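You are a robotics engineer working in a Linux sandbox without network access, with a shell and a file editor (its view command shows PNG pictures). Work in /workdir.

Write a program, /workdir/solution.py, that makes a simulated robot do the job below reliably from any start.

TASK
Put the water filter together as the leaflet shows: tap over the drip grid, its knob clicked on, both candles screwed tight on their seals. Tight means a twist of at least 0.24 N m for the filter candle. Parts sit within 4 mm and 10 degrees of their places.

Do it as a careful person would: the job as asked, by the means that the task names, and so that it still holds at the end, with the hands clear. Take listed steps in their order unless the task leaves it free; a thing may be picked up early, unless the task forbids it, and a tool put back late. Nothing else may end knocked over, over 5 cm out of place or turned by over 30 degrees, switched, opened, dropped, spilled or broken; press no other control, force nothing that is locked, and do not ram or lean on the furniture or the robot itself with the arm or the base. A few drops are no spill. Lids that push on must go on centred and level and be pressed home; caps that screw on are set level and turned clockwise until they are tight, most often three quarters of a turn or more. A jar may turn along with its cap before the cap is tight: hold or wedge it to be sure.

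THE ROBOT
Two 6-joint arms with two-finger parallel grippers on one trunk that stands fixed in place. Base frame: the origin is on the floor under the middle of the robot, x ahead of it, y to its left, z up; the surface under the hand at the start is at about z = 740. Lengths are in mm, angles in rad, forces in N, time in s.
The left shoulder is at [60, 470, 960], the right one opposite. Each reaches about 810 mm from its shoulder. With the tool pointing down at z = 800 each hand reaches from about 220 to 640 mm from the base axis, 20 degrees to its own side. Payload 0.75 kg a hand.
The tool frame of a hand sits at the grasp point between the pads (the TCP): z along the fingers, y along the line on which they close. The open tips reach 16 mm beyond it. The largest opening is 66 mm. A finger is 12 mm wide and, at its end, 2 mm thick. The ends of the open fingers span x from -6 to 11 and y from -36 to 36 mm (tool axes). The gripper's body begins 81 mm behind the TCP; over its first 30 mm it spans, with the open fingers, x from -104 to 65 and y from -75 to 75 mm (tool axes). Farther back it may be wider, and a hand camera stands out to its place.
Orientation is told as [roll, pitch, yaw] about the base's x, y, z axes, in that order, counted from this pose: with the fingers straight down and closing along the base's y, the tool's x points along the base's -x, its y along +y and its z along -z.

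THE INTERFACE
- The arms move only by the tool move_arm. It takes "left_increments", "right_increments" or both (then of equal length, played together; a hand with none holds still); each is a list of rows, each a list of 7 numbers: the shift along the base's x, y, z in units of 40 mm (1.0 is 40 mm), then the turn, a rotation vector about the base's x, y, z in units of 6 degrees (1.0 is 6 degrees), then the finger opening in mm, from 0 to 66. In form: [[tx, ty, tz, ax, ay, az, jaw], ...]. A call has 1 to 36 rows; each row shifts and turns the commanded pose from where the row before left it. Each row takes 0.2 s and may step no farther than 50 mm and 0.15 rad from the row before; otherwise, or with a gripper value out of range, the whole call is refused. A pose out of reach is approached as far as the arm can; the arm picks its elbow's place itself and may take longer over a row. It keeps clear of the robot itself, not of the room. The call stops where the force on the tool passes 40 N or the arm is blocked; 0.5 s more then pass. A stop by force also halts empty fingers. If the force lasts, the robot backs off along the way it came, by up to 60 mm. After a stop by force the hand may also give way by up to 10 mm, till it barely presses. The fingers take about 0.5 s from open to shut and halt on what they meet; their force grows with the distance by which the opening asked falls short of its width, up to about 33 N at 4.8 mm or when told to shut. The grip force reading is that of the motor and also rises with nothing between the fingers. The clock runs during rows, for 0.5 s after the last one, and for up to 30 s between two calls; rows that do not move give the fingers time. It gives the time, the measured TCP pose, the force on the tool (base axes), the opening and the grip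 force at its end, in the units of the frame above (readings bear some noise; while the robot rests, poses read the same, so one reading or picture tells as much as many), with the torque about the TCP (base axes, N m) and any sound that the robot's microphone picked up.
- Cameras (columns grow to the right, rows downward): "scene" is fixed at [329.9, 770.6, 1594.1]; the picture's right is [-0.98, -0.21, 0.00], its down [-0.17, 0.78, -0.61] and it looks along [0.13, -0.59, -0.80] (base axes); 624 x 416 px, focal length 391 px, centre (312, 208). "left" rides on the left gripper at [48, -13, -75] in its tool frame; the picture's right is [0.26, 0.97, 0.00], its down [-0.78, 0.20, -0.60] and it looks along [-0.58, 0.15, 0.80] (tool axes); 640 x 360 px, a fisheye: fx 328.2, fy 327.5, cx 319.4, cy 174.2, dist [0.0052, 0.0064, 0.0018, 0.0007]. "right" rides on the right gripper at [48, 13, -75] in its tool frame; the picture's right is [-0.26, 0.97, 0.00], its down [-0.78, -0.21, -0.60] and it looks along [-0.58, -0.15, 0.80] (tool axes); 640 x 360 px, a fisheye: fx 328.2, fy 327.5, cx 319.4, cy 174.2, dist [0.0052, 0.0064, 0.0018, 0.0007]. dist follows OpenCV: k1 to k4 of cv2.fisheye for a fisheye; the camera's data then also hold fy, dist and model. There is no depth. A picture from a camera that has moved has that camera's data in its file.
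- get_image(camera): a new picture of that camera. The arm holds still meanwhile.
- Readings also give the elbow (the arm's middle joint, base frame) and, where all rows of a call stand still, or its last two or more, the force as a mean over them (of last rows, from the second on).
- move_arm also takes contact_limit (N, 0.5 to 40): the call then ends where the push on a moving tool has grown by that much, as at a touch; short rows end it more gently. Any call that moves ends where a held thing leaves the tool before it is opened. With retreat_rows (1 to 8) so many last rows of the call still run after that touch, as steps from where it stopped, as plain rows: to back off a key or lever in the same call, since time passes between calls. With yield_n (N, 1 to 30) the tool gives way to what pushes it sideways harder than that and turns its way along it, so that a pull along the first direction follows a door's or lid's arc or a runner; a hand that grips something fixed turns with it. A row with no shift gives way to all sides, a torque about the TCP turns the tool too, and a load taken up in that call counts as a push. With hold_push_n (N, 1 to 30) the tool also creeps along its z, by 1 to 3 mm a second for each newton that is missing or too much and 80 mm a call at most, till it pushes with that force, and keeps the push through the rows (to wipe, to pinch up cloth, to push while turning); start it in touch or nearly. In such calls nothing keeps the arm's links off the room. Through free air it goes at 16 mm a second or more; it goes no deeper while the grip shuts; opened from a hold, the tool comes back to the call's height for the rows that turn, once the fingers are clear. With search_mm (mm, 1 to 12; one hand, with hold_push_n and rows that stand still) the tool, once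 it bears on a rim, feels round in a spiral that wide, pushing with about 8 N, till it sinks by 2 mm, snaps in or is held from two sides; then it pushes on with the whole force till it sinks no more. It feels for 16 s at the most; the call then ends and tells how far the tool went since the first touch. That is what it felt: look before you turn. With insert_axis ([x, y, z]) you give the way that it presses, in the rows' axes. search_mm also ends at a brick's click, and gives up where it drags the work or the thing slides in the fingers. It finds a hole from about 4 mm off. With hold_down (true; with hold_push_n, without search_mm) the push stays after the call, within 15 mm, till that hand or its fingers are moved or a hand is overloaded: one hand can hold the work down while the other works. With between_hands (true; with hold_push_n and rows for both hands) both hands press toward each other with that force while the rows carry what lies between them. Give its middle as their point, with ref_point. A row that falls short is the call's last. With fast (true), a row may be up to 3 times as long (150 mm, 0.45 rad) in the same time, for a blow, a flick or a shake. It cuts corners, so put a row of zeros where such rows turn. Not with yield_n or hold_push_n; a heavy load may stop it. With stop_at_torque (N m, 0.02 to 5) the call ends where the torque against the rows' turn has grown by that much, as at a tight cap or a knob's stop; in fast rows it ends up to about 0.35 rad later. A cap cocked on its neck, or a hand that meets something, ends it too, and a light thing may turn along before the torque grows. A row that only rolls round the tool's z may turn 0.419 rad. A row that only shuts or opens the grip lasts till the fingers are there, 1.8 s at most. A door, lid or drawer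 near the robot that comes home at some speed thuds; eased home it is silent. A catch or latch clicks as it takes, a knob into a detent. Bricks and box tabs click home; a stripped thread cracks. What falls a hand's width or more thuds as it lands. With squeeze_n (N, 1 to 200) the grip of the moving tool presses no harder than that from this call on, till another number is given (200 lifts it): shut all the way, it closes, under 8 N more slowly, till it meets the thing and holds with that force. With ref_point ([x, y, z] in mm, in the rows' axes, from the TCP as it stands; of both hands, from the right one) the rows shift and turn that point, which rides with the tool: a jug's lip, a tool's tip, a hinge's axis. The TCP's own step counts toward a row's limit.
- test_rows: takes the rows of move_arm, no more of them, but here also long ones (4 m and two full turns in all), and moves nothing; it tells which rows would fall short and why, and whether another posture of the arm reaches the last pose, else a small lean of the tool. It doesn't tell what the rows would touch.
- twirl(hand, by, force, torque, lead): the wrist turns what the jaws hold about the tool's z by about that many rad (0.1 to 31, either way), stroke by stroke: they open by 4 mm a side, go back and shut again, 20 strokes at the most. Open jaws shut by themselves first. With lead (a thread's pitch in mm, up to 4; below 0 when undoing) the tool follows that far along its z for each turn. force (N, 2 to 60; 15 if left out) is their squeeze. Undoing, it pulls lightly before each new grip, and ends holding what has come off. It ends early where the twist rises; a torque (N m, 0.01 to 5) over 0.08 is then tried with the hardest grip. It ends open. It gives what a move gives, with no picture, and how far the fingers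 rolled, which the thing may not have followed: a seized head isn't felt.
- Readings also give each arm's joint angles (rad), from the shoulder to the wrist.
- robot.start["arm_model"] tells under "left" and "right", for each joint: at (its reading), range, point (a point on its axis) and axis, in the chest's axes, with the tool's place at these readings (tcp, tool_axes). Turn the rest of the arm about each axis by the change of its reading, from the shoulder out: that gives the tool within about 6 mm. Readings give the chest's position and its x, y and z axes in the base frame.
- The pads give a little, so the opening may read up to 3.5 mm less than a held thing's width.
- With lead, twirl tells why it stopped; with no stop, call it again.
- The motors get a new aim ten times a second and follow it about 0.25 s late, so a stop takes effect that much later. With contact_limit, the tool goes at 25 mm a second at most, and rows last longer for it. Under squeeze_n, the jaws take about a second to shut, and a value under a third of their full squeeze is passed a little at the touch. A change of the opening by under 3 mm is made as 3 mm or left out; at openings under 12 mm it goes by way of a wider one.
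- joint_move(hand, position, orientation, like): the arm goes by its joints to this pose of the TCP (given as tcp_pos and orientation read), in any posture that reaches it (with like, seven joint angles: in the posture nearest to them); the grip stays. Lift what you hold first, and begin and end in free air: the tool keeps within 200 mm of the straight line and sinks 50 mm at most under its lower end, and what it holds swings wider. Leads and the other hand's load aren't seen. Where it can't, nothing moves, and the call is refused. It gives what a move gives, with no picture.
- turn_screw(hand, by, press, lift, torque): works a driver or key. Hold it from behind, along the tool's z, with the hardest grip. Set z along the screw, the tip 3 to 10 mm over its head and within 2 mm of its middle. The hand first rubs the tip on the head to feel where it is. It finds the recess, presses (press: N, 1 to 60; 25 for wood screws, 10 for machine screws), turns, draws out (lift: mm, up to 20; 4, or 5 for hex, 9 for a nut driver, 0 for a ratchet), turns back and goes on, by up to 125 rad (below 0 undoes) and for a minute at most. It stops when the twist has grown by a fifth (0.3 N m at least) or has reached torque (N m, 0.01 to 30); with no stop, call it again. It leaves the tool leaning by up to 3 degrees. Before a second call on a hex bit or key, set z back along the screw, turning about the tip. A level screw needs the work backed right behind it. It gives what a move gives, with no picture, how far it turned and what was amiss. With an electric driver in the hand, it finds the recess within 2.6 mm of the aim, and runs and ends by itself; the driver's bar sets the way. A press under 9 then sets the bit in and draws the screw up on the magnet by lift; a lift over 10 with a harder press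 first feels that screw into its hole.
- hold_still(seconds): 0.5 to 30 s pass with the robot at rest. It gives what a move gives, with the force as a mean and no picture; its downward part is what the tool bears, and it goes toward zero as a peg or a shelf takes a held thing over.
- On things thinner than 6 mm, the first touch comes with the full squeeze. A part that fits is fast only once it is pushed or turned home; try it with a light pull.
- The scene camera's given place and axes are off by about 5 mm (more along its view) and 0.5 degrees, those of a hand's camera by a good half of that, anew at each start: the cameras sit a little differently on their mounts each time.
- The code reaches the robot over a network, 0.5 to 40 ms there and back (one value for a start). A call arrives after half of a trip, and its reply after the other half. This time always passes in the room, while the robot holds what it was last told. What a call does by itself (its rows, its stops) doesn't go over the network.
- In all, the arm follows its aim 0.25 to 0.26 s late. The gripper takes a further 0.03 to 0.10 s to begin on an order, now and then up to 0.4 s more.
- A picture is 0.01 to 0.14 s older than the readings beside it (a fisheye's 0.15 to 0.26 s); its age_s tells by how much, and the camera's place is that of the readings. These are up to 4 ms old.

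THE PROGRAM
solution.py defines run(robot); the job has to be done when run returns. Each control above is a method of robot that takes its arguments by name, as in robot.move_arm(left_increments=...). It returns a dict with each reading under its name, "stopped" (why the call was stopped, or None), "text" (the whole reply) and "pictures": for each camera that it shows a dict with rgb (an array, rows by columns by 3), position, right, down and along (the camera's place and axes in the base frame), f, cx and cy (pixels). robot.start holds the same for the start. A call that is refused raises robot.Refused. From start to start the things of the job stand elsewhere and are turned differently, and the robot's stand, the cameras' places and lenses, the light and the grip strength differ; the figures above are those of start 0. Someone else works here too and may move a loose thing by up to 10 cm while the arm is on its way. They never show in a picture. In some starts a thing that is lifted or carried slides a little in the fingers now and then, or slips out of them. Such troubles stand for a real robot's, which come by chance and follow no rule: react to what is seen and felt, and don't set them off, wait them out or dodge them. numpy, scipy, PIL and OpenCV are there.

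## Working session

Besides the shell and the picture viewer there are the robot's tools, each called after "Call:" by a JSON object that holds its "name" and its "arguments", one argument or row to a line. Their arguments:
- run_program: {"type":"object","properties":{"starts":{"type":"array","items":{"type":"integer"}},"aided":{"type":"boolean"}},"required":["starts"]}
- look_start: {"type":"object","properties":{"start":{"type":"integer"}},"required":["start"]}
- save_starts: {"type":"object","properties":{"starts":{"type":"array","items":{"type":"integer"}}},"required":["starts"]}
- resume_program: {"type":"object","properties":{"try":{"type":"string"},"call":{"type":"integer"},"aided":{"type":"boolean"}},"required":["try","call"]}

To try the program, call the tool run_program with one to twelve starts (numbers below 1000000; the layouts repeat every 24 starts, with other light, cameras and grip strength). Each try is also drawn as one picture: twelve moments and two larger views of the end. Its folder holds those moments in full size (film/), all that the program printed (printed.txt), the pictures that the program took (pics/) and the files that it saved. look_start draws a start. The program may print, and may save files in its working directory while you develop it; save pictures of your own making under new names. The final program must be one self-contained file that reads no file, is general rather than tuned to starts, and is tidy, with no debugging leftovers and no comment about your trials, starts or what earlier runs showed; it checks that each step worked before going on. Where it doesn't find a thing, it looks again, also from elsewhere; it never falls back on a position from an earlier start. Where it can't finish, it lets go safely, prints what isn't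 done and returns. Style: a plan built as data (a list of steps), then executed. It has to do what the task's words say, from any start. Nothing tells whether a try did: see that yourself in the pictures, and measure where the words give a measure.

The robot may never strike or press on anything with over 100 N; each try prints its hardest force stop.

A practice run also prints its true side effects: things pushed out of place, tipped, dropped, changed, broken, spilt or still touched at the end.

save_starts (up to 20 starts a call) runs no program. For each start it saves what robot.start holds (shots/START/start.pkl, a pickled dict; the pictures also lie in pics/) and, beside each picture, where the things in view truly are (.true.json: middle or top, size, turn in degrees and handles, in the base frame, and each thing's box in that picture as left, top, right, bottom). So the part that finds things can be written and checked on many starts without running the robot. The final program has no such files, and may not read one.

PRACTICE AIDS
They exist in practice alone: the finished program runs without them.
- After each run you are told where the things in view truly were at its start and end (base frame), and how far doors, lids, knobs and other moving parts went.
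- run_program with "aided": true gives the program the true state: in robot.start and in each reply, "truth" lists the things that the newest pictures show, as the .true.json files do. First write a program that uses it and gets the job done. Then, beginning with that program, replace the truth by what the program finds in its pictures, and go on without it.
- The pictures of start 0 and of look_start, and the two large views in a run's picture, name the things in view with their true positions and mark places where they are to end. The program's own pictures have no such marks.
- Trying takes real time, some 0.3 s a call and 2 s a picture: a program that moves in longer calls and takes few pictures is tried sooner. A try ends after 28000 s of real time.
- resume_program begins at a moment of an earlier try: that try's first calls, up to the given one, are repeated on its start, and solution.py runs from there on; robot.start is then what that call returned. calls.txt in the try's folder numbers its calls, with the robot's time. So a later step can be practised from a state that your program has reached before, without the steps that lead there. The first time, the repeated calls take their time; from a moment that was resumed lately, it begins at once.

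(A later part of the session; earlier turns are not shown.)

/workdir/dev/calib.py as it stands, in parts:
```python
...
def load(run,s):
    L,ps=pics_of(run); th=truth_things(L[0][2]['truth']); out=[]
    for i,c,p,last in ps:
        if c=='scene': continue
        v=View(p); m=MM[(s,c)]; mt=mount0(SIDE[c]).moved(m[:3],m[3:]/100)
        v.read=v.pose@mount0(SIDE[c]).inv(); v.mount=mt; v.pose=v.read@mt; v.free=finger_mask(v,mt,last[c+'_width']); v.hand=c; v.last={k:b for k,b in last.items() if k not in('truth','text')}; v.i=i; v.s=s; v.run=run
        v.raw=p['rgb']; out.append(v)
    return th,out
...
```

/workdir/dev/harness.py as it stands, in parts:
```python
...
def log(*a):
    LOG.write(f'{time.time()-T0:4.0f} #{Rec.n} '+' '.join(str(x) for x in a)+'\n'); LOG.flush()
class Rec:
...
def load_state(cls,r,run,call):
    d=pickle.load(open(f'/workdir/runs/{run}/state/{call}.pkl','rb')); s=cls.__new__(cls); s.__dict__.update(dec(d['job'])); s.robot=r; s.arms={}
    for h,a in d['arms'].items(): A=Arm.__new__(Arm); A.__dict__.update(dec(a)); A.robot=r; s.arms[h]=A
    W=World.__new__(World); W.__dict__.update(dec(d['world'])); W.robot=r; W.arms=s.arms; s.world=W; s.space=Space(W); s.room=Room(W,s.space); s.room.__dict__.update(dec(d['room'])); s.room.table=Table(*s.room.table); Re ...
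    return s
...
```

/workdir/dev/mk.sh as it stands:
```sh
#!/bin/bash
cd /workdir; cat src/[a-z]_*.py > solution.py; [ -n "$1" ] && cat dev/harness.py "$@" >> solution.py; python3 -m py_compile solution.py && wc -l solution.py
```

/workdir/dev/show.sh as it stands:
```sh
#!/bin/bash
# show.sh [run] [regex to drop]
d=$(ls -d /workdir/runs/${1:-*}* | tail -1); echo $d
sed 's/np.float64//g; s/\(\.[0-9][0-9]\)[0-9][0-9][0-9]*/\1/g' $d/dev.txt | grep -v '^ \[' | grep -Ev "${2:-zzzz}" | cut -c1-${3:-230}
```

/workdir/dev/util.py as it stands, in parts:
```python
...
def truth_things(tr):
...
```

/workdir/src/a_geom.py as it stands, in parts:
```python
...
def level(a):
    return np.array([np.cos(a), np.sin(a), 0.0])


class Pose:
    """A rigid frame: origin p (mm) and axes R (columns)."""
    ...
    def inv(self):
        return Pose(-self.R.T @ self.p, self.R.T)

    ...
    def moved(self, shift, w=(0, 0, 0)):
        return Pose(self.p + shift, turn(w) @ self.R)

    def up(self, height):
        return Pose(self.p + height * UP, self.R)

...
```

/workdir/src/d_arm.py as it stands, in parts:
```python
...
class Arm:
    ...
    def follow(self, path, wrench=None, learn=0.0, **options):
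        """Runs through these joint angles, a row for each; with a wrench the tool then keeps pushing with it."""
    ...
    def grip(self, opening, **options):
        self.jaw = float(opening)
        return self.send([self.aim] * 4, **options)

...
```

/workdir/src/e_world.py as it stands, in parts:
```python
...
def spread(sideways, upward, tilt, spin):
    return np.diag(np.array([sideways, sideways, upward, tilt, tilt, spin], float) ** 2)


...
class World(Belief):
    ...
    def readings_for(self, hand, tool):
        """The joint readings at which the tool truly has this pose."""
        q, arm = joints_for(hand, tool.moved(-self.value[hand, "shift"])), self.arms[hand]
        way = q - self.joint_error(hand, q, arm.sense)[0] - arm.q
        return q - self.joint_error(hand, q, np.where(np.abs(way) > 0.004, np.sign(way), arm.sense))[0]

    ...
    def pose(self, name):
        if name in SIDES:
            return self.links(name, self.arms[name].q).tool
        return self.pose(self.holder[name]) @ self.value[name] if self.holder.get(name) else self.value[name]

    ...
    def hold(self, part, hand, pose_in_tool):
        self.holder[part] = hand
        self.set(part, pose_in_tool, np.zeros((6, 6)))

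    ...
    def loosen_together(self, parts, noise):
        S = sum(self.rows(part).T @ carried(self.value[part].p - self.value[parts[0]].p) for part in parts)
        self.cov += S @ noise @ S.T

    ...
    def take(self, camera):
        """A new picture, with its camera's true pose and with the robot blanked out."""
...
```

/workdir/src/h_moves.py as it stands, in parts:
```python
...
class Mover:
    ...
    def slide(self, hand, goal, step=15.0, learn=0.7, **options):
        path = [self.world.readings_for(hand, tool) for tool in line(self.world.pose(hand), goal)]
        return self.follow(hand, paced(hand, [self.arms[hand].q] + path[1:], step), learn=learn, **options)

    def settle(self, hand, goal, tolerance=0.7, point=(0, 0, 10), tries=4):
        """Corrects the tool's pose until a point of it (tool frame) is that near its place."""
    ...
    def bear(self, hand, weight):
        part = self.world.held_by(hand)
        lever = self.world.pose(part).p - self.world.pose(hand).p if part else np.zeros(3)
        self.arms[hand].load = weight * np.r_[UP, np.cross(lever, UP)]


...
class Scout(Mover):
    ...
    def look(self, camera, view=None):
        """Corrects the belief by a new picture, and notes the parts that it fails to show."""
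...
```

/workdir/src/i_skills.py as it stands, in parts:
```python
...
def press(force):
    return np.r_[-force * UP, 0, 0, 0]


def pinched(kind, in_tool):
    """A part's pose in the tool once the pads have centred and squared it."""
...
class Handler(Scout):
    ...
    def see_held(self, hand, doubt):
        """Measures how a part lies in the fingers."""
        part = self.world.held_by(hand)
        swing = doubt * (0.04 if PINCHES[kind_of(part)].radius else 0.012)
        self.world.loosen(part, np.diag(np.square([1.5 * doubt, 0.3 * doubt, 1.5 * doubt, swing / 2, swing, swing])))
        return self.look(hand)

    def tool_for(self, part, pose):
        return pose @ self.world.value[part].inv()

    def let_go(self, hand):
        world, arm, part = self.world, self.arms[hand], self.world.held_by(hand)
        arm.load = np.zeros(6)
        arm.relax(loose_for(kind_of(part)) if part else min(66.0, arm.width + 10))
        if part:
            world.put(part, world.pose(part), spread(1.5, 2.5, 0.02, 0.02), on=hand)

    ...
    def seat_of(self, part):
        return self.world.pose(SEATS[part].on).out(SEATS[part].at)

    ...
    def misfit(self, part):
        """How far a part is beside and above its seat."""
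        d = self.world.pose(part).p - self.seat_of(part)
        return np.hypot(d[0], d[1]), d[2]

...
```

View /workdir/start0/pics/000_scene.png

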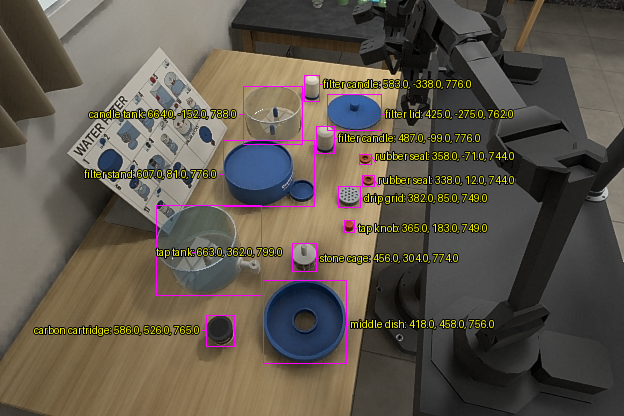

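```bash
cd /workdir; ls runs/019_start0 runs/015_start0 runs/014_start0| head -60; dev/show.sh 019 'mv r' 200 | head -90; python3 -c "
import json
d=json.load(open('shots/0/pics/000_scene.true.json'))
for t in d['things']: print(t)
"
```

```text
runs/014_start0:
calls.txt
dev.txt
film
film.png
pics
printed.txt
snap
solution.py
state

runs/015_start0:
calls.txt
dev.txt
film
film.png
pics
printed.txt
snap
solution.py
state

runs/019_start0:
calls.txt
dev.txt
film
film.png
pics
printed.txt
snap
solution.py
state
/workdir/runs/019_start0
   7 #479   look133 right [-0.1 -1.2  1.6] [ 1. -2. -2.] candle tank:143/0.40 m1.3 e-5.7,-2.3,0.1; candle 1*:137/0.76 m0.1 e-6.9,-4.1,0.3; dish:123/0.62 m0.5 e-6.1,-4.0,-0.2; cartridge:18/0.43 m0.5 e-
   7 #479 OFFER candle 1 [[ 0.87 -0.5   0.  ]
  16 #481   look134 right [ 0.7 -0.1  0. ] [ 0. -1. -3.] candle tank:184/0.72 m0.4 e-6.0,-2.6,0.1; dish:146/0.50 m0.3 e-6.2,-4.2,-0.2; candle 1*:149/0.68 m0.2 e-7.1,-3.6,0.7 t0.3/1; cartridge:10/0.36 
  23 #483   look135 right [ 0.3 -0.  -0.1] [ 0. -0. -1.] candle tank:194/0.64 m0.1 e-6.0,-2.6,0.2; dish:170/0.51 m0.1 e-6.3,-4.3,-0.2; candle 1*:150/0.69 m0.0 e-6.6,-3.6,0.5 t0.0/1; cartridge:10/0.42 
  27 #484 LOWER candle 1 [[ 0.87 -0.5   0.  ]
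  34 #485 lowered [ 369.  -134.7 1031.7] q6 -0.262 lag -2 Tz 0.020 F [8. 9. 3.] w 48.7 32.9 1026.5
  37 #486    TRUE candle tank [380.0, -91.0, 983.0] -99.0 0 [935.0, 1031.0]
  37 #486    TRUE filter candle [541.0, -257.0, 776.0] 85.0 0 [740.0, 812.0]
  37 #486    TRUE filter candle [374.0, -133.0, 1001.0] 111.0 0 [965.0, 1037.0]
  37 #486 ((0.39), (10.38))
  43 #488 back [ 369.1 -134.2 1033.8] q6 -2.788 lag -13 Tz 0.020 F [-2. -3. -1.] w 55.7 0.2 1030.5
  47 #489   look136 right [ 2.1 -1.9  0.3] [-2. -4. -5.] candle tank:165/0.41 m0.6 e-6.6,-3.8,0.2; candle 1:161/0.51 m1.4 e-5.7,-4.1,0.9; dish:141/0.46 m0.2 e-6.5,-5.2,-0.2; lid:74/0.23 m0.2 e-6.5,-4.
  47 #489 ((0.61), (10.16))
  47 #489 off [-0.34 -2.5  -0.52 -0.    0.01  0.  ]
  61 #492 gripped [ 368.1 -138.7 1033.7] q6 -2.795 lag 1 Tz 0.000 F [-8. -8.  7.] w 48.9 33.1 1036.5
  61 #492 === STATE 492 gripped
  72 #493 turn 5.60 [ 368.  -138.5 1030.8] q6 2.797 lag 9 Tz 0.010 F [ 1. -1. 10.] w 48.9 33.0 1039.8
  75 #494    TRUE candle tank [380.0, -91.0, 983.0] -100.0 0 [935.0, 1031.0]
  75 #494    TRUE filter candle [541.0, -257.0, 776.0] 85.0 0 [740.0, 812.0]
  75 #494    TRUE filter candle [373.0, -133.0, 998.0] 151.0 0 [962.0, 1034.0]
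  84 #496 back [ 365.5 -136.8 1031. ] q6 -2.789 lag -15 Tz 0.000 F [ 2.  1. -0.] w 55.9 0.0 1045.2
  87 #497   look137 right [ 1.1 -1.7 -0.1] [-2.  1. -4.] candle tank:155/0.40 m0.8 e-7.3,-4.5,0.2; candle 1:159/0.51 m1.6 e-6.2,-3.7,1.2; dish:132/0.43 m0.2 e-6.6,-5.1,-0.2; lid:72/0.30 m0.2 e-6.4,-4.
  87 #497 ((0.69), (7.46))
  87 #497 off [ 2.01  0.6   0.24  0.01 -0.01 -0.  ]
 104 #501 gripped [ 367.1 -137.3 1031.1] q6 -2.785 lag -2 Tz 0.010 F [-8. -9.  5.] w 48.4 33.6 1052.5
 104 #501 === STATE 501 gripped
 117 #502 turn 11.20 [ 367.4 -137.5 1028.6] q6 2.798 lag 14 Tz 0.070 F [ 5.  5. 18.] w 48.4 32.5 1055.9
 119 #503    TRUE candle tank [380.0, -91.0, 983.0] -100.0 0 [935.0, 1031.0]
 119 #503    TRUE filter candle [541.0, -257.0, 776.0] 85.0 0 [740.0, 812.0]
 119 #503    TRUE filter candle [373.0, -132.0, 996.0] -170.0 0 [960.0, 1032.0]
 127 #505 back [ 364.9 -135.9 1028.5] q6 -2.791 lag -15 Tz 0.000 F [-0. -2. -3.] w 56.4 0.1 1061.3
 130 #506   look138 right [ 1.7 -1.7  0.4] [-1. -3. -4.] candle tank:154/0.42 m0.4 e-7.6,-4.2,0.2; candle 1:164/0.51 m0.6 e-6.0,-4.4,0.7; dish:133/0.45 m0.1 e-6.7,-5.0,-0.3; lid:65/0.27 m0.1 e-6.3,-4.
 130 #506 ((0.92), (4.97))
 130 #506 off [ 2.51 -0.34 -0.05  0.01 -0.01 -0.  ]
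 149 #509 gripped [ 366.9 -136.5 1027.8] q6 -2.794 lag -2 Tz -0.010 F [ -9. -10.   5.] w 48.7 32.5 1067.4
 149 #509 === STATE 509 gripped
 156 #510 turn 13.07 [ 367.2 -136.3 1026.9] q6 -0.946 lag 16 Tz 0.040 F [0. 2. 9.] w 48.6 32.8 1068.9
 163 #511 turn 14.93 [ 367.2 -136.4 1026.1] q6 0.930 lag 7 Tz 0.060 F [-7. -9.  4.] w 48.6 32.8 1070.6
 170 #512 turn 16.80 [ 367.  -136.4 1024.9] q6 2.794 lag 9 Tz 0.040 F [ 1. -0. 11.] w 48.4 32.1 1072.1
 173 #513    TRUE candle tank [379.0, -90.0, 983.0] -100.0 0 [935.0, 1031.0]
 173 #513    TRUE filter candle [541.0, -257.0, 776.0] 85.0 0 [740.0, 812.0]
 173 #513    TRUE filter candle [371.0, -131.0, 993.0] -129.0 0 [957.0, 1029.0]
 181 #515 back [ 364.3 -135.6 1024.6] q6 -2.790 lag -9 Tz -0.040 F [6. 6. 3.] w 55.4 0.1 1077.6
 184 #516   look139 right [ 0.7 -1.5 -0.3] [-1.  3. -4.] candle 1:159/0.51 m2.2 e-7.1,-4.7,0.7; candle tank:147/0.41 m1.0 e-7.4,-4.7,0.2; dish:131/0.31 m0.2 e-5.8,-5.9,-0.3; seal 1:58/0.71 m0.6 e-7.3,
 184 #516 ((0.89), (2.00))
 184 #516 off [ 1.96  0.08  1.16  0.01 -0.02 -0.  ]
 199 #519 gripped [ 365.1 -136.1 1024.9] q6 -2.787 lag -3 Tz 0.010 F [ 7.  6. 18.] w 48.9 33.0 1083.6
 199 #519 === STATE 519 gripped
 203 #520 turn 17.09 [ 365.  -136.  1024.8] q6 -2.504 lag 9 Tz 0.040 F [-1. -2.  9.] w 48.9 32.8 1084.4
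 206 #521 turn 17.39 [ 365.  -136.  1024.7] q6 -2.209 lag 9 Tz 0.050 F [ 2.  2. 13.] w 48.9 33.2 1085.1
 210 #522 turn 17.68 [ 365.  -135.7 1024.6] q6 -1.919 lag 14 Tz 0.070 F [-3. -2.  9.] w 48.9 33.2 1085.9
 213 #523 turn 17.98 [ 365.2 -135.7 1024.5] q6 -1.624 lag 13 Tz 0.050 F [-1.  0.  8.] w 48.9 33.1 1086.6
 217 #524 turn 18.27 [ 365.3 -135.6 1024.4] q6 -1.325 lag 9 Tz 0.040 F [-2. -2.  7.] w 48.9 32.5 1087.5
 220 #525 turn 18.57 [ 365.3 -135.7 1024.3] q6 -1.035 lag 13 Tz 0.050 F [-1. -1.  7.] w 48.9 32.7 1088.2
 223 #526 turn 18.86 [ 365.4 -135.8 1024.2] q6 -0.738 lag 12 Tz 0.070 F [-2. -1.  7.] w 48.9 33.3 1089.0
 227 #527 turn 19.16 [ 365.5 -135.8 1024.1] q6 -0.443 lag 11 Tz 0.040 F [-3. -2.  7.] w 48.9 33.0 1089.7
 231 #528 turn 19.45 [ 365.3 -136.1 1023.9] q6 -0.174 lag 37 Tz 0.540 F [-4. -6.  9.] w 48.9 32.7 1090.5
 233 #529    TRUE candle tank [381.0, -91.0, 983.0] -105.0 0 [935.0, 1031.0]
 233 #529    TRUE filter candle [541.0, -257.0, 776.0] 85.0 0 [740.0, 812.0]
 233 #529    TRUE filter candle [370.0, -131.0, 992.0] 81.0 0 [956.0, 1028.0]
 233 #529 === STATE 529 turned
 238 #530 turn 19.53 [ 363.  -134.4 1024. ] q6 -0.096 lag 39 Tz 0.560 F [-8. -7.  5.] w 48.9 32.6 1091.3
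 243 #531 turn 19.61 [ 361.5 -133.2 1023.4] q6 -0.020 lag 43 Tz 0.650 F [-9. -6.  6.] w 48.9 32.1 1092.0
{'name': 'filter stand', 'centre': [607.0, 81.0, 776.0], 'size': [190.0, 258.0, 72.0], 'yaw': -98.0, 'tilt': 0, 'foot_top_z': [740.0, 812.0], 'box': [223, 140, 314, 206]}
{'name': 'drip grid', 'centre': [382.0, 85.0, 749.0], 'size': [60.0, 60.0, 18.0], 'yaw': 97.0, 'tilt': 0, 'foot_top_z': [740.0, 758.0], 'box': [338, 186, 360, 207]}
{'name': 'tap tank', 'centre': [663.0, 362.0, 799.0], 'size': [176.0, 228.0, 118.0], 'yaw': -92.0, 'tilt': 0, 'foot_top_z': [740.0, 858.0], 'box': [156, 205, 261, 295]}
{'name': 'stone cage', 'centre': [456.0, 304.0, 774.0], 'size': [58.0, 58.0, 68.0], 'yaw': 100.0, 'tilt': 0, 'foot_top_z': [740.0, 808.0], 'box': [292, 243, 316, 271]}
{'name': 'middle dish', 'centre': [418.0, 458.0, 756.0], 'size': [180.0, 180.0, 32.0], 'yaw': 85.0, 'tilt': 0, 'foot_top_z': [740.0, 772.0], 'box': [263, 280, 346, 363]}
{'name': 'carbon cartridge', 'centre': [586.0, 526.0, 765.0], 'size': [54.0, 54.0, 51.0], 'yaw': 101.0, 'tilt': 0, 'foot_top_z': [740.0, 791.0], 'box': [206, 315, 234, 346]}
{'name': 'candle tank', 'centre': [664.0, -152.0, 788.0], 'size': [176.0, 176.0, 96.0], 'yaw': -81.0, 'tilt': 0, 'foot_top_z': [740.0, 836.0], 'box': [243, 86, 302, 144]}
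{'name': 'filter lid', 'centre': [425.0, -275.0, 762.0], 'size': [180.0, 180.0, 45.0], 'yaw': 86.0, 'tilt': 0, 'foot_top_z': [740.0, 785.0], 'box': [327, 94, 381, 130]}
{'name': 'rubber seal', 'centre': [338.0, 12.0, 744.0], 'size': [34.0, 34.0, 9.0], 'yaw': 75.0, 'tilt': 0, 'foot_top_z': [740.0, 749.0], 'box': [362, 175, 374, 186]}
{'name': 'rubber seal', 'centre': [358.0, -71.0, 744.0], 'size': [34.0, 34.0, 9.0], 'yaw': 77.0, 'tilt': 0, 'foot_top_z': [740.0, 749.0], 'box': [359, 154, 371, 164]}
{'name': 'tap knob', 'centre': [365.0, 183.0, 749.0], 'size': [26.0, 26.0, 18.0], 'yaw': 120.0, 'tilt': 0, 'foot_top_z': [740.0, 757.0], 'box': [344, 220, 354, 232]}
{'name': 'filter candle', 'centre': [487.0, -99.0, 776.0], 'size': [53.0, 53.0, 72.0], 'yaw': 85.0, 'tilt': 0, 'foot_top_z': [740.0, 812.0], 'box': [316, 126, 334, 153]}
{'name': 'filter candle', 'centre': [583.0, -338.0, 776.0], 'size': [53.0, 53.0, 72.0], 'yaw': 81.0, 'tilt': 0, 'foot_top_z': [740.0, 812.0], 'box': [304, 75, 319, 101]}
```

```bash
cd /workdir; for d in runs/007_start*; do echo $d; ls -l --time-style=full-iso $d/pics | awk 'NR==2{print $7} END{print $7}'; ls -l --time-style=full-iso $d/snap 2>/dev/null| sort -k7 | awk 'NR==2{print $7} END{print $7}'; tail -1 $d/dev.txt | cut -c1-60; done; du -sh runs; df -h /workdir | tail -1; nproc; ps aux --sort=-%cpu | head -5 | cut -c1-200
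```

```text
runs/007_start0
00:00:00.000000000
00:00:00.000000000

runs/007_start1
00:00:00.000000000
00:00:00.000000000

runs/007_start2
00:00:00.000000000
00:00:00.000000000

620M	runs
/dev/vda        252G  2.2G   80G   3% /
2
USER       PID %CPU %MEM    VSZ   RSS TTY      STAT START   TIME COMMAND
agent     4154 50.0  0.1   7112  4200 ?        R    13:39   0:00 ps aux --sort=-%cpu
agent     4127 10.0  0.0   5744  3084 ?        S    13:39   0:00 bash /dev/fd/3
root         1  0.7  0.3  67968 13428 ?        S<Ll 10:00   1:39 /process_api --firecracker-init --addr 0.0.0.0:2024 --max-ws-buffer-size 32768 --block-local-connections --log-vsock-port 5002 --controtail: cannot open 'runs/007_start0/dev.txt' for reading: No such file or directory
tail: cannot open 'runs/007_start1/dev.txt' for reading: No such file or directory
tail: cannot open 'runs/007_start2/dev.txt' for reading: No such file or directory
```

```bash
cd /workdir; dev/show.sh 014 'mv |TEXT zz' 210 | head -120
```

```text
/workdir/runs/014_start0
   1 #301 PICK knob Grasp(hand='left', bearing=2.87, side=1, lean=0.26)
   9 #303   look75 left [-0.5 -0.4  0. ] [ 1.  1. -2.] stand:184/0.57 m0.2 e-5.5,-3.7,0.1; knob:81/0.72 m1.0 e-3.5,-3.3,-0.4; grid:32/0.67 m0.9 e-5.9,-4.7,-0.8; tap tank:9/0.30 m0.1 e-5.4,-5.4,-0.5
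  24 #309   look76 left [-0.8 -0.7  0.2] [-0. -0. -3.] stand:88/0.57 m0.1 e-5.5,-3.8,0.1; knob*:56/0.61 m1.7 e-4.3,-3.4,1.1 t0.8/1
  24 #309 OFFER knob [[ 0.87 -0.5   0.  ]
  45 #312   look77 left [ 0.4 -0.5  0.3] [-4. -1. -0.] tap tank:229/0.47 m0.9 e-5.7,-5.2,0.1; stand:208/0.40 m0.2 e-5.5,-3.7,0.2; candle tank:71/0.37 m0.0 e-5.9,-5.8,-0.0; knob*:56/0.62 m0.1 e-5.6,-2.9,1.4; gri
  53 #314   look78 left [-0.1  0.2 -0.7] [1. 1. 0.] stand:216/0.38 m0.0 e-5.6,-3.7,0.2; tap tank:191/0.51 m0.0 e-5.7,-5.2,0.2; candle tank:59/0.28 m0.0 e-5.9,-5.8,-0.0; knob*:57/0.74 m0.0 e-5.8,-2.3,1.3 t0.3/1;
  57 #315 misfit ((0.33), (14.45))
  57 #315 STEADY 0.07 Grasp(hand='right', bearing=6.02, side=1, lean=0) 42.73
  70 #317   look79 right [ 0.3 -0.7  0.6] [ 0. -1. -2.] stand:146/0.48 m0.0 e-5.6,-3.7,0.2; tap tank:113/0.55 m1.4 e-6.2,-3.9,0.1
  91 #322   look80 left [ 0.2  0.2 -0.1] [-0.  0. -0.] stand:213/0.40 m0.1 e-5.6,-3.6,0.3; tap tank:195/0.38 m0.9 e-6.1,-2.7,0.1; knob*:57/0.71 m0.1 e-5.3,-2.4,0.0; candle tank:51/0.28 m0.0 e-5.9,-5.7,0.0; grid
  91 #322    TRUE tap tank [352.0, -90.0, 861.0] -98.0 0 [802.0, 920.0]
  91 #322    TRUE tap knob [253.0, -73.0, 873.0] 149.0 0 [865.0, 882.0]
  91 #322 LOWER knob [[ 0.87 -0.5   0.  ]
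 100 #323 F 4 ((4.74), (9.93)) None
 103 #324   look81 left [0.2 0.2 0.2] [-1. -0.  0.] stand:208/0.36 m0.0 e-5.6,-3.7,0.3; tap tank:188/0.38 m0.1 e-6.2,-2.6,0.0; knob*:57/0.65 m0.1 e-5.9,-2.3,0.9 t1.6/1; candle tank:36/0.28 m0.0 e-5.9,-5.7,0.0; 
 103 #324    TRUE tap tank [352.0, -90.0, 861.0] -98.0 0 [802.0, 920.0]
 103 #324    TRUE tap knob [254.0, -75.0, 868.0] 149.0 1 [859.0, 878.0]
 103 #324 LOWER knob [[ 0.87 -0.5   0.  ]
 111 #325 F 14 ((2.06), (-4.62)) None
 115 #326   look82 left [-0.1  0.3 -0.6] [ 2.  1. -0.] stand:260/0.44 m0.1 e-5.6,-3.7,0.3; tap tank:82/0.30 m0.0 e-6.1,-4.2,0.0; candle tank:68/0.26 m0.0 e-5.9,-5.7,0.0; knob*:55/0.15 m0.0 e-5.9,-1.4,-9.1 t1.0/
 115 #326    TRUE tap tank [352.0, -88.0, 861.0] -99.0 0 [802.0, 920.0]
 115 #326    TRUE tap knob [250.0, -70.0, 862.0] 142.0 20 [848.0, 877.0]
 115 #326 LOWER knob [[ 0.87 -0.5   0.  ]
 123 #327 F 20 ((3.28), (-5.77)) None
 126 #328   look83 left [ 0.1 -0.1  0.2] [-1. -0.  0.] stand:260/0.46 m0.0 e-5.6,-3.7,0.4; tap tank:80/0.33 m0.1 e-6.1,-4.2,-0.0; candle tank:69/0.25 m0.0 e-5.9,-5.7,0.0; knob*:55/0.14 m0.0 e-6.1,-1.1,-9.1 t0.8
 126 #328    TRUE tap tank [352.0, -88.0, 861.0] -99.0 0 [802.0, 920.0]
 126 #328    TRUE tap knob [250.0, -70.0, 862.0] 142.0 20 [848.0, 877.0]
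 126 #328 LOWER knob [[ 0.87 -0.5   0.  ]
 133 #329 F 26 ((3.15), (-5.42)) None
 137 #330   look84 left [ 0.1  0.1 -0.1] [-0. -0.  0.] stand:262/0.47 m0.0 e-5.7,-3.7,0.4; tap tank:77/0.32 m0.0 e-6.1,-4.2,-0.1; candle tank:67/0.26 m0.0 e-5.9,-5.7,0.0; knob*:55/0.13 m0.0 e-6.0,-0.7,-9.3 t0.9
 137 #330    TRUE tap tank [352.0, -88.0, 861.0] -99.0 0 [802.0, 920.0]
 137 #330    TRUE tap knob [250.0, -70.0, 862.0] 142.0 20 [848.0, 877.0]
 137 #330 LET_GO left
 148 #332 LET_GO right
 157 #335   look85 left [ 0.4 -0.   0. ] [-1. -0.  0.] stand:255/0.44 m0.1 e-5.7,-3.7,0.4; tap tank:198/0.42 m0.1 e-6.2,-3.7,-0.1; knob:76/0.27 m3.5 e-7.0,-0.2,-5.8 t1.4/0; grid:21/0.84 m0.1 e-5.5,-4.2,-0.5
 157 #335    TRUE tap tank [352.0, -89.0, 861.0] -98.0 0 [802.0, 920.0]
 157 #335    TRUE tap knob [251.0, -74.0, 860.0] 141.0 0 [851.0, 869.0]
 157 #335 misfit ((1.58), (-4.16))
 157 #335 === STATE 335 fitted knob
 160 #336   look86 s [-0.2  0.  -0.1] [-0. -0. -0.] stand:106/0.51 m0.0 e-5.7,-3.7,0.4; tap tank:88/0.41 m0.1 e-6.2,-3.8,-0.0; grid:13/0.66 m0.0 e-5.5,-4.2,-0.5; knob:10/0.26 m0.1 e-6.9,-0.2,-5.6 t1.3/0
 160 #336 FIT cage
 172 #338 PICK cage Grasp(hand='right', bearing=5.75, side=1, lean=0.26)
 183 #340   look87 right [-0.3  0.2  1.9] [ 3. -0.  0.] cage:108/0.61 m0.8 e-5.0,-3.3,-0.4; stand:28/0.52 m0.1 e-5.7,-3.6,0.4
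 200 #346   look88 right [-0.1  0.3  0.8] [ 2. -1.  0.] cage*:129/0.73 m0.2 e-4.4,-3.8,-0.7; stand:17/0.54 m0.0 e-5.7,-3.6,0.4
 200 #346 OFFER cage [[ 1. -0.  0.]
 220 #349   look89 right [ 0.2  0.1 -0.5] [ 1.  1. -2.] cage*:160/0.67 m0.2 e-5.4,-3.9,-1.1; stand:140/0.57 m0.1 e-5.7,-3.6,0.4; tap tank:136/0.55 m0.1 e-6.2,-3.7,-0.0
 226 #351   look90 right [ 0.2  0.2 -0.1] [ 1. -1.  0.] cage*:160/0.69 m0.0 e-5.8,-2.8,-0.3; stand:151/0.57 m0.0 e-5.7,-3.6,0.5; tap tank:87/0.67 m0.0 e-6.2,-3.7,-0.0
 232 #353 misfit ((0.46), (33.65))
 232 #353 === STATE 353 offered cage
 232 #353 LOWER cage [[ 1. -0.  0.]
 237 #354 misfit ((4.22), (6.93))
 240 #355   look91 right [-0.1 -0.1 -0.1] [-1.  0.  1.] cage*:160/0.67 m0.1 e-4.8,-3.5,-1.0 t0.9/0; stand:145/0.61 m0.0 e-5.7,-3.6,0.5; tap tank:36/0.41 m0.0 e-7.2,-5.3,-0.0
 240 #355    TRUE tap tank [353.0, -87.0, 861.0] -99.0 0 [802.0, 920.0]
 240 #355    TRUE stone cage [378.0, -90.0, 848.0] 100.0 0 [814.0, 882.0]
 240 #355 misfit ((4.00), (6.99))
 240 #355 LET_GO right
 250 #358   look92 right [-0.1 -0.4  0.7] [ 0. -1.  1.] tap tank:183/0.48 m0.2 e-7.1,-5.1,-0.0; stand:178/0.53 m0.0 e-5.7,-3.5,0.5; cage:38/0.81 m1.9 e-6.9,-4.4,-1.3 t1.2/0
 250 #358    TRUE tap tank [353.0, -87.0, 861.0] -99.0 0 [802.0, 920.0]
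 250 #358    TRUE stone cage [379.0, -90.0, 848.0] 100.0 0 [814.0, 882.0]
 250 #358 misfit ((2.52), (6.74))
 250 #358 === STATE 358 fitted cage
 253 #359   look93 s [-0.2 -0.   0. ] [ 0. -0. -0.] tap tank:97/0.50 m0.0 e-7.1,-5.1,-0.0; stand:96/0.51 m0.0 e-5.7,-3.5,0.4; cage:30/0.73 m0.6 e-6.9,-4.6,-0.7 t1.1/0; grid:13/0.65 m0.0 e-5.5,-4.0,-0.4; knob:12
 253 #359 FIT dish
 258 #361 PICK dish Grasp(hand='left', bearing=5.75, side=1, lean=0.39)
 263 #363   look94 left [0.3 0.3 0.3] [ 1. -2.  0.] dish:281/0.55 m0.6 e-2.1,-5.4,-0.4
 273 #368   look95 left [-0.1  0.1 -0. ] [0. 0. 0.] dish*:224/0.41 m3.5 e-2.8,-4.7,-0.6
 273 #368 OFFER dish [[-0.97  0.26  0.  ]
 292 #371   look96 left [-0.5 -0.1 -0.3] [ 1.  1. -1.] dish*:224/0.47 m0.7 e-5.7,-3.8,-0.8; tap tank:28/0.13 m0.0 e-7.0,-5.1,-0.0; stand:17/0.28 m0.0 e-5.7,-3.6,0.5; knob:7/0.00 m0.0 e-7.9,-2.0,-5.3 t1.2/0
 299 #373   look97 left [-0.3  0.   0. ] [0. 1. 0.] dish*:224/0.49 m0.2 e-5.8,-4.2,-1.0 t0.1/1; tap tank:32/0.29 m0.0 e-7.0,-5.1,-0.0; knob:21/0.11 m0.0 e-7.9,-2.0,-5.3 t1.2/0; stand:18/0.27 m0.0 e-5.7,-3.6,0.4
 299 #373 misfit ((0.42), (12.61))
 299 #373 === STATE 373 offered dish
 299 #373 LOWER dish [[-0.97  0.26  0.  ]
 302 #374 misfit ((1.76), (1.17))
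 305 #375   look98 left [0.2 0.1 0.1] [-0. -0.  1.] dish*:223/0.31 m0.1 e-6.3,-4.2,-2.3 t0.6/2; knob:28/0.19 m0.0 e-7.9,-1.0,-5.3 t1.2/0; tap tank:29/0.14 m0.0 e-7.1,-4.5,-0.0; stand:25/0.39 m0.0 e-5.7,-3.6,0.4
 305 #375    TRUE tap tank [353.0, -88.0, 861.0] -98.0 0 [802.0, 920.0]
 305 #375    TRUE middle dish [379.0, -93.0, 931.0] -80.0 2 [911.0, 950.0]
 305 #375 misfit ((1.55), (1.33))
 305 #375 LET_GO left
 317 #378   look99 left [-0.   0.2 -0.8] [2. 1. 0.] dish:285/0.55 m1.2 e-5.6,-4.4,-1.2 t1.4/1; stand:14/0.59 m0.0 e-5.7,-3.6,0.4
 317 #378    TRUE tap tank [353.0, -88.0, 861.0] -98.0 0 [802.0, 920.0]
 317 #378    TRUE middle dish [379.0, -93.0, 930.0] -80.0 1 [912.0, 948.0]
 317 #378 misfit ((2.37), (1.44))
 317 #378 === STATE 378 fitted dish
 320 #379   look100 s [-0.1  0.1 -0.1] [-0. -0. -0.] stand:86/0.58 m0.0 e-5.7,-3.6,0.4; dish:63/0.64 m0.0 e-5.7,-4.4,-1.2 t1.4/1; tap tank:38/0.38 m0.0 e-7.1,-4.5,-0.0; cage:15/0.72 m0.1 e-6.9,-3.7,-0.6 t1.1/0;
 320 #379 FIT cartridge
 320 #379 PICK cartridge Grasp(hand='left', bearing=3.66, side=1, lean=0.65)
 329 #381   look101 left [-0.   0.2 -0. ] [0. 0. 1.] candle tank:37/0.35 m0.0 e-5.9,-5.8,0.0
 340 #386   look102 left [ 0. -0.  0.] [ 0. -0.  0.] cartridge*:142/0.64 m0.8 e-2.0,-4.0,0.4; stand:6/0.09 m0.0 e-5.7,-3.6,0.4
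 340 #386 OFFER cartridge [[ 1.  0.  0.]
 358 #389   look103 left [ 0.1 -0.  -0.3] [ 0. -0. -0.] dish:153/0.53 m0.5 e-5.7,-4.2,-0.8 t1.4/1; cartridge*:143/0.53 m0.1 e-6.2,-3.5,1.0 t0.4/1
 364 #391   look104 left [ 0.4  0.2 -0. ] [ 0. -1.  1.] dish:164/0.46 m0.2 e-5.6,-4.1,-0.6 t1.4/1; cartridge*:143/0.54 m0.1 e-5.9,-3.2,1.3 t0.3/1
 373 #395 misfit ((0.76), (48.93))
 373 #395 === STATE 395 offered cartridge
 373 #395 LOWER cartridge [[ 1.  0.  0.]
 379 #396 misfit ((0.72), (10.77))
 382 #397   look105 left [ 0.2  0.3 -0.3] [1. 0. 1.] dish:287/0.47 m0.1 e-5.6,-2.2,-0.7 t1.4/1; cartridge*:115/0.47 m0.1 e-5.7,-3.2,1.0 t0.3/1
 382 #397    TRUE middle dish [379.0, -95.0, 930.0] -80.0 1 [912.0, 948.0]
 382 #397    TRUE carbon cartridge [380.0, -95.0, 920.0] 101.0 1 [894.0, 947.0]
 382 #397 misfit ((0.60), (10.14))
 382 #397 LET_GO left
 392 #400   look106 left [0.1 0.2 0.1] [ 1. -0. -0.] dish:226/0.57 m0.1 e-5.6,-3.3,-0.7 t1.4/1; cartridge:61/0.77 m1.7 e-5.9,-3.3,0.6 t0.8/1
 392 #400    TRUE middle dish [379.0, -94.0, 930.0] -80.0 1 [912.0, 948.0]
 392 #400    TRUE carbon cartridge [380.0, -95.0, 911.0] 101.0 1 [885.0, 937.0]
 392 #400 misfit ((0.53), (0.75))
 392 #400 === STATE 400 fitted cartridge
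 395 #401   look107 s [-0.1  0.1 -0.2] [-0. -0. -0.] stand:86/0.56 m0.0 e-5.7,-3.6,0.4; dish:55/0.60 m0.1 e-5.6,-3.4,-0.6 t1.4/1; tap tank:37/0.30 m0.0 e-7.0,-2.6,-0.0; cage:15/0.62 m0.2 e-6.9,-1.8,-0.5 t1.1/0;
 395 #401 FIT candle tank
 402 #403 PICK candle tank Grasp(hand='right', bearing=2.61, side=-1, lean=0.39)
 409 #405   look108 right [-0.2 -0.1 -0.9] [-1.  2. -0.] candle tank:193/0.72 m0.6 e-6.1,-5.3,0.0
 423 #411   look109 right [0. 0. 0.] [ 0.  0. -0.] candle tank*:155/0.61 m5.1 e-6.0,-5.6,-0.3 t2.0/2
 423 #411 OFFER candle tank [[ 0.17 -0.98  0.  ]
 437 #413   look110 right [0.2 0.4 0.4] [ 3. -1. -0.] dish:182/0.45 m0.1 e-5.7,-3.4,-0.6 t1.4/1; candle tank*:147/0.39 m1.1 e-7.1,-2.7,0.5 t1.0/1; cartridge:28/0.29 m0.6 e-5.9,-3.8,0.2 t0.9/1
 443 #415   look111 right [ 0.4 -0.2  0.1] [ 0. -0. -1.] dish:201/0.46 m0.1 e-5.8,-3.4,-0.6 t1.4/1; candle tank*:135/0.35 m0.1 e-6.5,-3.5,-0.1 t0.3/1; cartridge:37/0.27 m0.2 e-6.0,-3.8,0.2 t0.9/1
 448 #417 misfit ((0.61), (12.34))
 448 #417 === STATE 417 offered candle tank
 448 #417 LOWER candle tank [[ 0.17 -0.98  0.  ]
 453 #418 misfit ((1.10), (-1.11))
 456 #419   look112 right [ 0.1  0.1 -0.1] [-0.  0. -0.] dish:239/0.46 m0.0 e-5.8,-2.4,-0.6 t1.4/1; candle tank*:126/0.22 m0.0 e-6.1,-2.4,-1.2 t0.3/1; cartridge:52/0.27 m0.3 e-6.2,-3.7,0.4 t0.5/1
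 456 #419    TRUE middle dish [379.0, -95.0, 930.0] -80.0 1 [912.0, 948.0]
```

```bash
cd /workdir; cat > dev/r.py <<'EOF'
def wiggle(s,h,goal,radius,push,laps=2):
    W=s.world; A=s.arms[h]; n=8*laps
    ring=[goal.moved(radius*min(1,(k+1)/3,(n-k+1)/3)*level(k*np.pi/4)) for k in range(n+1)]+[goal]
    keep=A.load.copy(); A.load=keep*0.5+press(push)
    s.follow(h,[W.readings_for(h,t) for t in ring],wrench=press(0)); A.load=keep
def run(robot):
    r=Rec(robot); s=load_state(X,r,'014_start0',373); W=s.world; h='left'; A=s.arms[h]; part='dish'
    def truth():
        W.take('scene'); T=dict(truth_things(Rec.truth)); t=[t for t in Rec.truth if t['name']=='middle dish'][0]
        log('   TRUTH off',(T['dish'].p-T['tap tank'].p).round(1),'tilt',t['tilt'],t['foot_top_z'],'tank',T['tap tank'].p.round(1),'stand',T['stand'].p.round(1))
    try:
        for off,wig in [((0,0),0),((2.5,0),0),((-2.5,0),0),((0,2.5),0),((0,-2.5),0),((3,0),1),((-3,0),1),((0,3),1),((0,-3),1)]:
            log('TRIAL',off,wig)
            goal=lambda z:s.tool_for(part,Pose(s.seat_of(part)+[*off,z],s.facing))
            s.settle(h,goal(12),0.7,W.value[part].p); truth()
            s.slide(h,goal(0),step=4,learn=0,wrench=press(2)); log('misfit',s.misfit(part))
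            if wig: wiggle(s,h,goal(0),4,1.5); log('misfit',s.misfit(part))
            s.let_go(h); truth()
            W.loosen_together(['tap tank','knob','cage'],spread(1,0,0,0.01)); s.look(h); log('misfit',s.misfit(part),W.pose(part).tilt)
            A.grip(0); W.hold(part,h,pinched('dish',W.pose(h).inv()@W.pose(part))); s.bear(h,1.2); s.slide(h,W.pose(h).up(25),step=8,learn=0.3); s.see_held(h,1.0); s.look('scene')
    except Exception: log(traceback.format_exc())
EOF
dev/mk.sh dev/x2.py dev/r.py
```

```text
1858 solution.py
```

Call:
{"name": "resume_program", "arguments": {
  "try": "014_start0",
  "call": 373,
  "aided": true
}}

```text
start 0: the program ran to its end; ended at 957 s after 114 calls; force stops 0; side effects: wf cover is still touched; picture: runs/020_start0/film.png
truly, at the start (base frame, mm): filter stand middle [607.0, 81.0, 776.0], turned -98.0 degrees; drip grid middle [382.0, 85.0, 749.0], turned 97.0 degrees; tap tank middle [663.0, 362.0, 799.0], turned -92.0 degrees; stone cage middle [456.0, 304.0, 774.0], turned 100.0 degrees; middle dish middle [418.0, 458.0, 756.0], turned 85.0 degrees; carbon cartridge middle [586.0, 526.0, 765.0], turned 101.0 degrees; candle tank middle [664.0, -152.0, 788.0], turned -81.0 degrees; filter lid middle [425.0, -275.0, 762.0], turned 86.0 degrees; rubber seal middle [338.0, 12.0, 744.0], turned 75.0 degrees; rubber seal middle [358.0, -71.0, 744.0], turned 77.0 degrees; tap knob middle [365.0, 183.0, 749.0], turned 120.0 degrees; filter candle middle [487.0, -99.0, 776.0], turned 85.0 degrees; filter candle middle [583.0, -338.0, 776.0], turned 81.0 degrees
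truly, at the end (base frame, mm): filter stand middle [344.0, -88.0, 776.0], turned -99.0 degrees; drip grid middle [250.0, -74.0, 755.0], turned 106.0 degrees; tap tank middle [350.0, -92.0, 861.0], turned -94.0 degrees; stone cage middle [376.0, -93.0, 848.0], turned 104.0 degrees; middle dish middle [378.0, -100.0, 957.0], turned -79.0 degrees; carbon cartridge middle [586.0, 526.0, 765.0], turned 101.0 degrees; candle tank middle [678.0, -176.0, 788.0], turned -81.0 degrees; filter lid middle [410.0, -345.0, 762.0], turned 86.0 degrees; rubber seal middle [546.0, -432.0, 744.0], turned 45.0 degrees; rubber seal middle [366.0, -493.0, 744.0], turned 62.0 degrees; tap knob middle [248.0, -84.0, 860.0], turned 145.0 degrees; filter candle middle [541.0, -257.0, 776.0], turned 85.0 degrees; filter candle middle [583.0, -338.0, 776.0], turned 81.0 degrees
```

```bash
cd /workdir; dev/show.sh 020 'mv |look|LET_GO' 210 | head -120
```

```text
/workdir/runs/020_start0
 226 #373 TRIAL (0, 0) 0
 228 #374    TRUTH off [ -0.7  -0.9 123. ] tilt 1 [924.0, 958.0] tank [378.7 -91.1 802. ] stand [378.5 -92.9 740. ]
 233 #375 misfit ((1.96), (1.45))
 239 #377    TRUTH off [  0.3  -1.4 112. ] tilt 1 [911.0, 948.0] tank [378.7 -91.6 802. ] stand [378.5 -92.9 740. ]
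 243 #378 misfit ((1.37), (1.22)) 0.01
 258 #382 TRIAL (2.5, 0) 0
 270 #386    TRUTH off [  3.3  -2.4 123. ] tilt 1 [923.0, 960.0] tank [378.7 -91.6 802. ] stand [378.5 -92.9 740. ]
 277 #387 misfit ((3.91), (2.61))
 282 #389    TRUTH off [  4.3  -2.4 115. ] tilt 3 [910.0, 956.0] tank [378.7 -92.6 802. ] stand [378.5 -92.9 740. ]
 285 #390 misfit ((3.88), (3.43)) 0.03
 302 #394 TRIAL (-2.5, 0) 0
 318 #399    TRUTH off [ -1.7  -2.4 123. ] tilt 1 [923.0, 960.0] tank [378.7 -92.6 802. ] stand [378.5 -92.9 740. ]
 325 #400 misfit ((1.48), (2.32))
 330 #402    TRUTH off [  0.3  -0.4 110. ] tilt 0 [912.0, 944.0] tank [378.7 -93.6 802. ] stand [378.5 -92.9 740. ]
 334 #403 misfit ((0.67), (-0.54)) 0.00
 348 #407 TRIAL (0, 2.5) 0
 363 #412    TRUTH off [  1.3   1.6 124. ] tilt 1 [925.0, 959.0] tank [378.7 -93.6 802. ] stand [378.5 -92.9 740. ]
 368 #413 misfit ((1.49), (0.90))
 373 #415    TRUTH off [  1.3  -0.4 112. ] tilt 1 [911.0, 948.0] tank [378.7 -93.6 802. ] stand [378.5 -92.9 740. ]
 376 #416 misfit ((1.28), (0.83)) 0.02
 393 #420 TRIAL (0, -2.5) 0
 408 #425    TRUTH off [  1.3  -5.4 125. ] tilt 1 [924.0, 961.0] tank [378.7 -93.6 802. ] stand [378.5 -92.9 740. ]
 414 #426 misfit ((4.02), (1.43))
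 419 #428    TRUTH off [  3.3  -4.4 115. ] tilt 4 [909.0, 957.0] tank [378.7 -93.6 802. ] stand [378.5 -92.9 740. ]
 422 #429 misfit ((4.22), (2.59)) 0.03
 439 #433 TRIAL (3, 0) 1
 453 #438    TRUTH off [  5.3  -1.4 121. ] tilt 1 [921.0, 957.0] tank [378.7 -93.6 802. ] stand [378.5 -92.9 740. ]
 458 #439 misfit ((4.28), (1.04))
 470 #440 misfit ((1.49), (-0.09))
 474 #442    TRUTH off [  0.3  -0.4 110. ] tilt 0 [912.0, 944.0] tank [377.7 -94.6 802. ] stand [377.6 -93.3 740. ]
 478 #443 misfit ((1.39), (-0.77)) 0.00
 495 #447 TRIAL (-3, 0) 1
 508 #452    TRUTH off [ -1.7  -0.4 122. ] tilt 0 [924.0, 957.0] tank [377.7 -94.6 802. ] stand [377.6 -93.3 740. ]
 515 #453 misfit ((2.02), (1.07))
 525 #454 misfit ((3.14), (0.55))
 531 #456    TRUTH off [  0.1  -1.3 110. ] tilt 0 [912.0, 944.0] tank [376.9 -94.7 802. ] stand [377.6 -93.3 740. ]
 536 #457 misfit ((2.31), (-1.14)) 0.00
 552 #461 TRIAL (0, 3) 1
 567 #466    TRUTH off [  2.1   0.7 123. ] tilt 1 [924.0, 958.0] tank [376.9 -94.7 802. ] stand [377.6 -93.3 740. ]
 572 #467 misfit ((2.15), (0.20))
 586 #468 misfit ((3.16), (-0.19))
 591 #470    TRUTH off [  1.1  -0.7 110. ] tilt 0 [912.0, 944.0] tank [377.9 -93.3 802. ] stand [377.6 -93.3 740. ]
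 595 #471 misfit ((3.66), (-0.98)) 0.00
 613 #475 TRIAL (0, -3) 1
 622 #478    TRUTH off [  3.1  -8.7 124. ] tilt 2 [923.0, 961.0] tank [377.9 -93.3 802. ] stand [377.6 -93.3 740. ]
 627 #479 misfit ((3.84), (1.09))
 639 #480 misfit ((3.22), (1.06))
 644 #482    TRUTH off [  2.1  -5.2 115. ] tilt 5 [909.0, 957.0] tank [376.9 -94.8 802. ] stand [377.6 -93.3 740. ]
 647 #483 misfit ((2.95), (3.18)) 0.06
```

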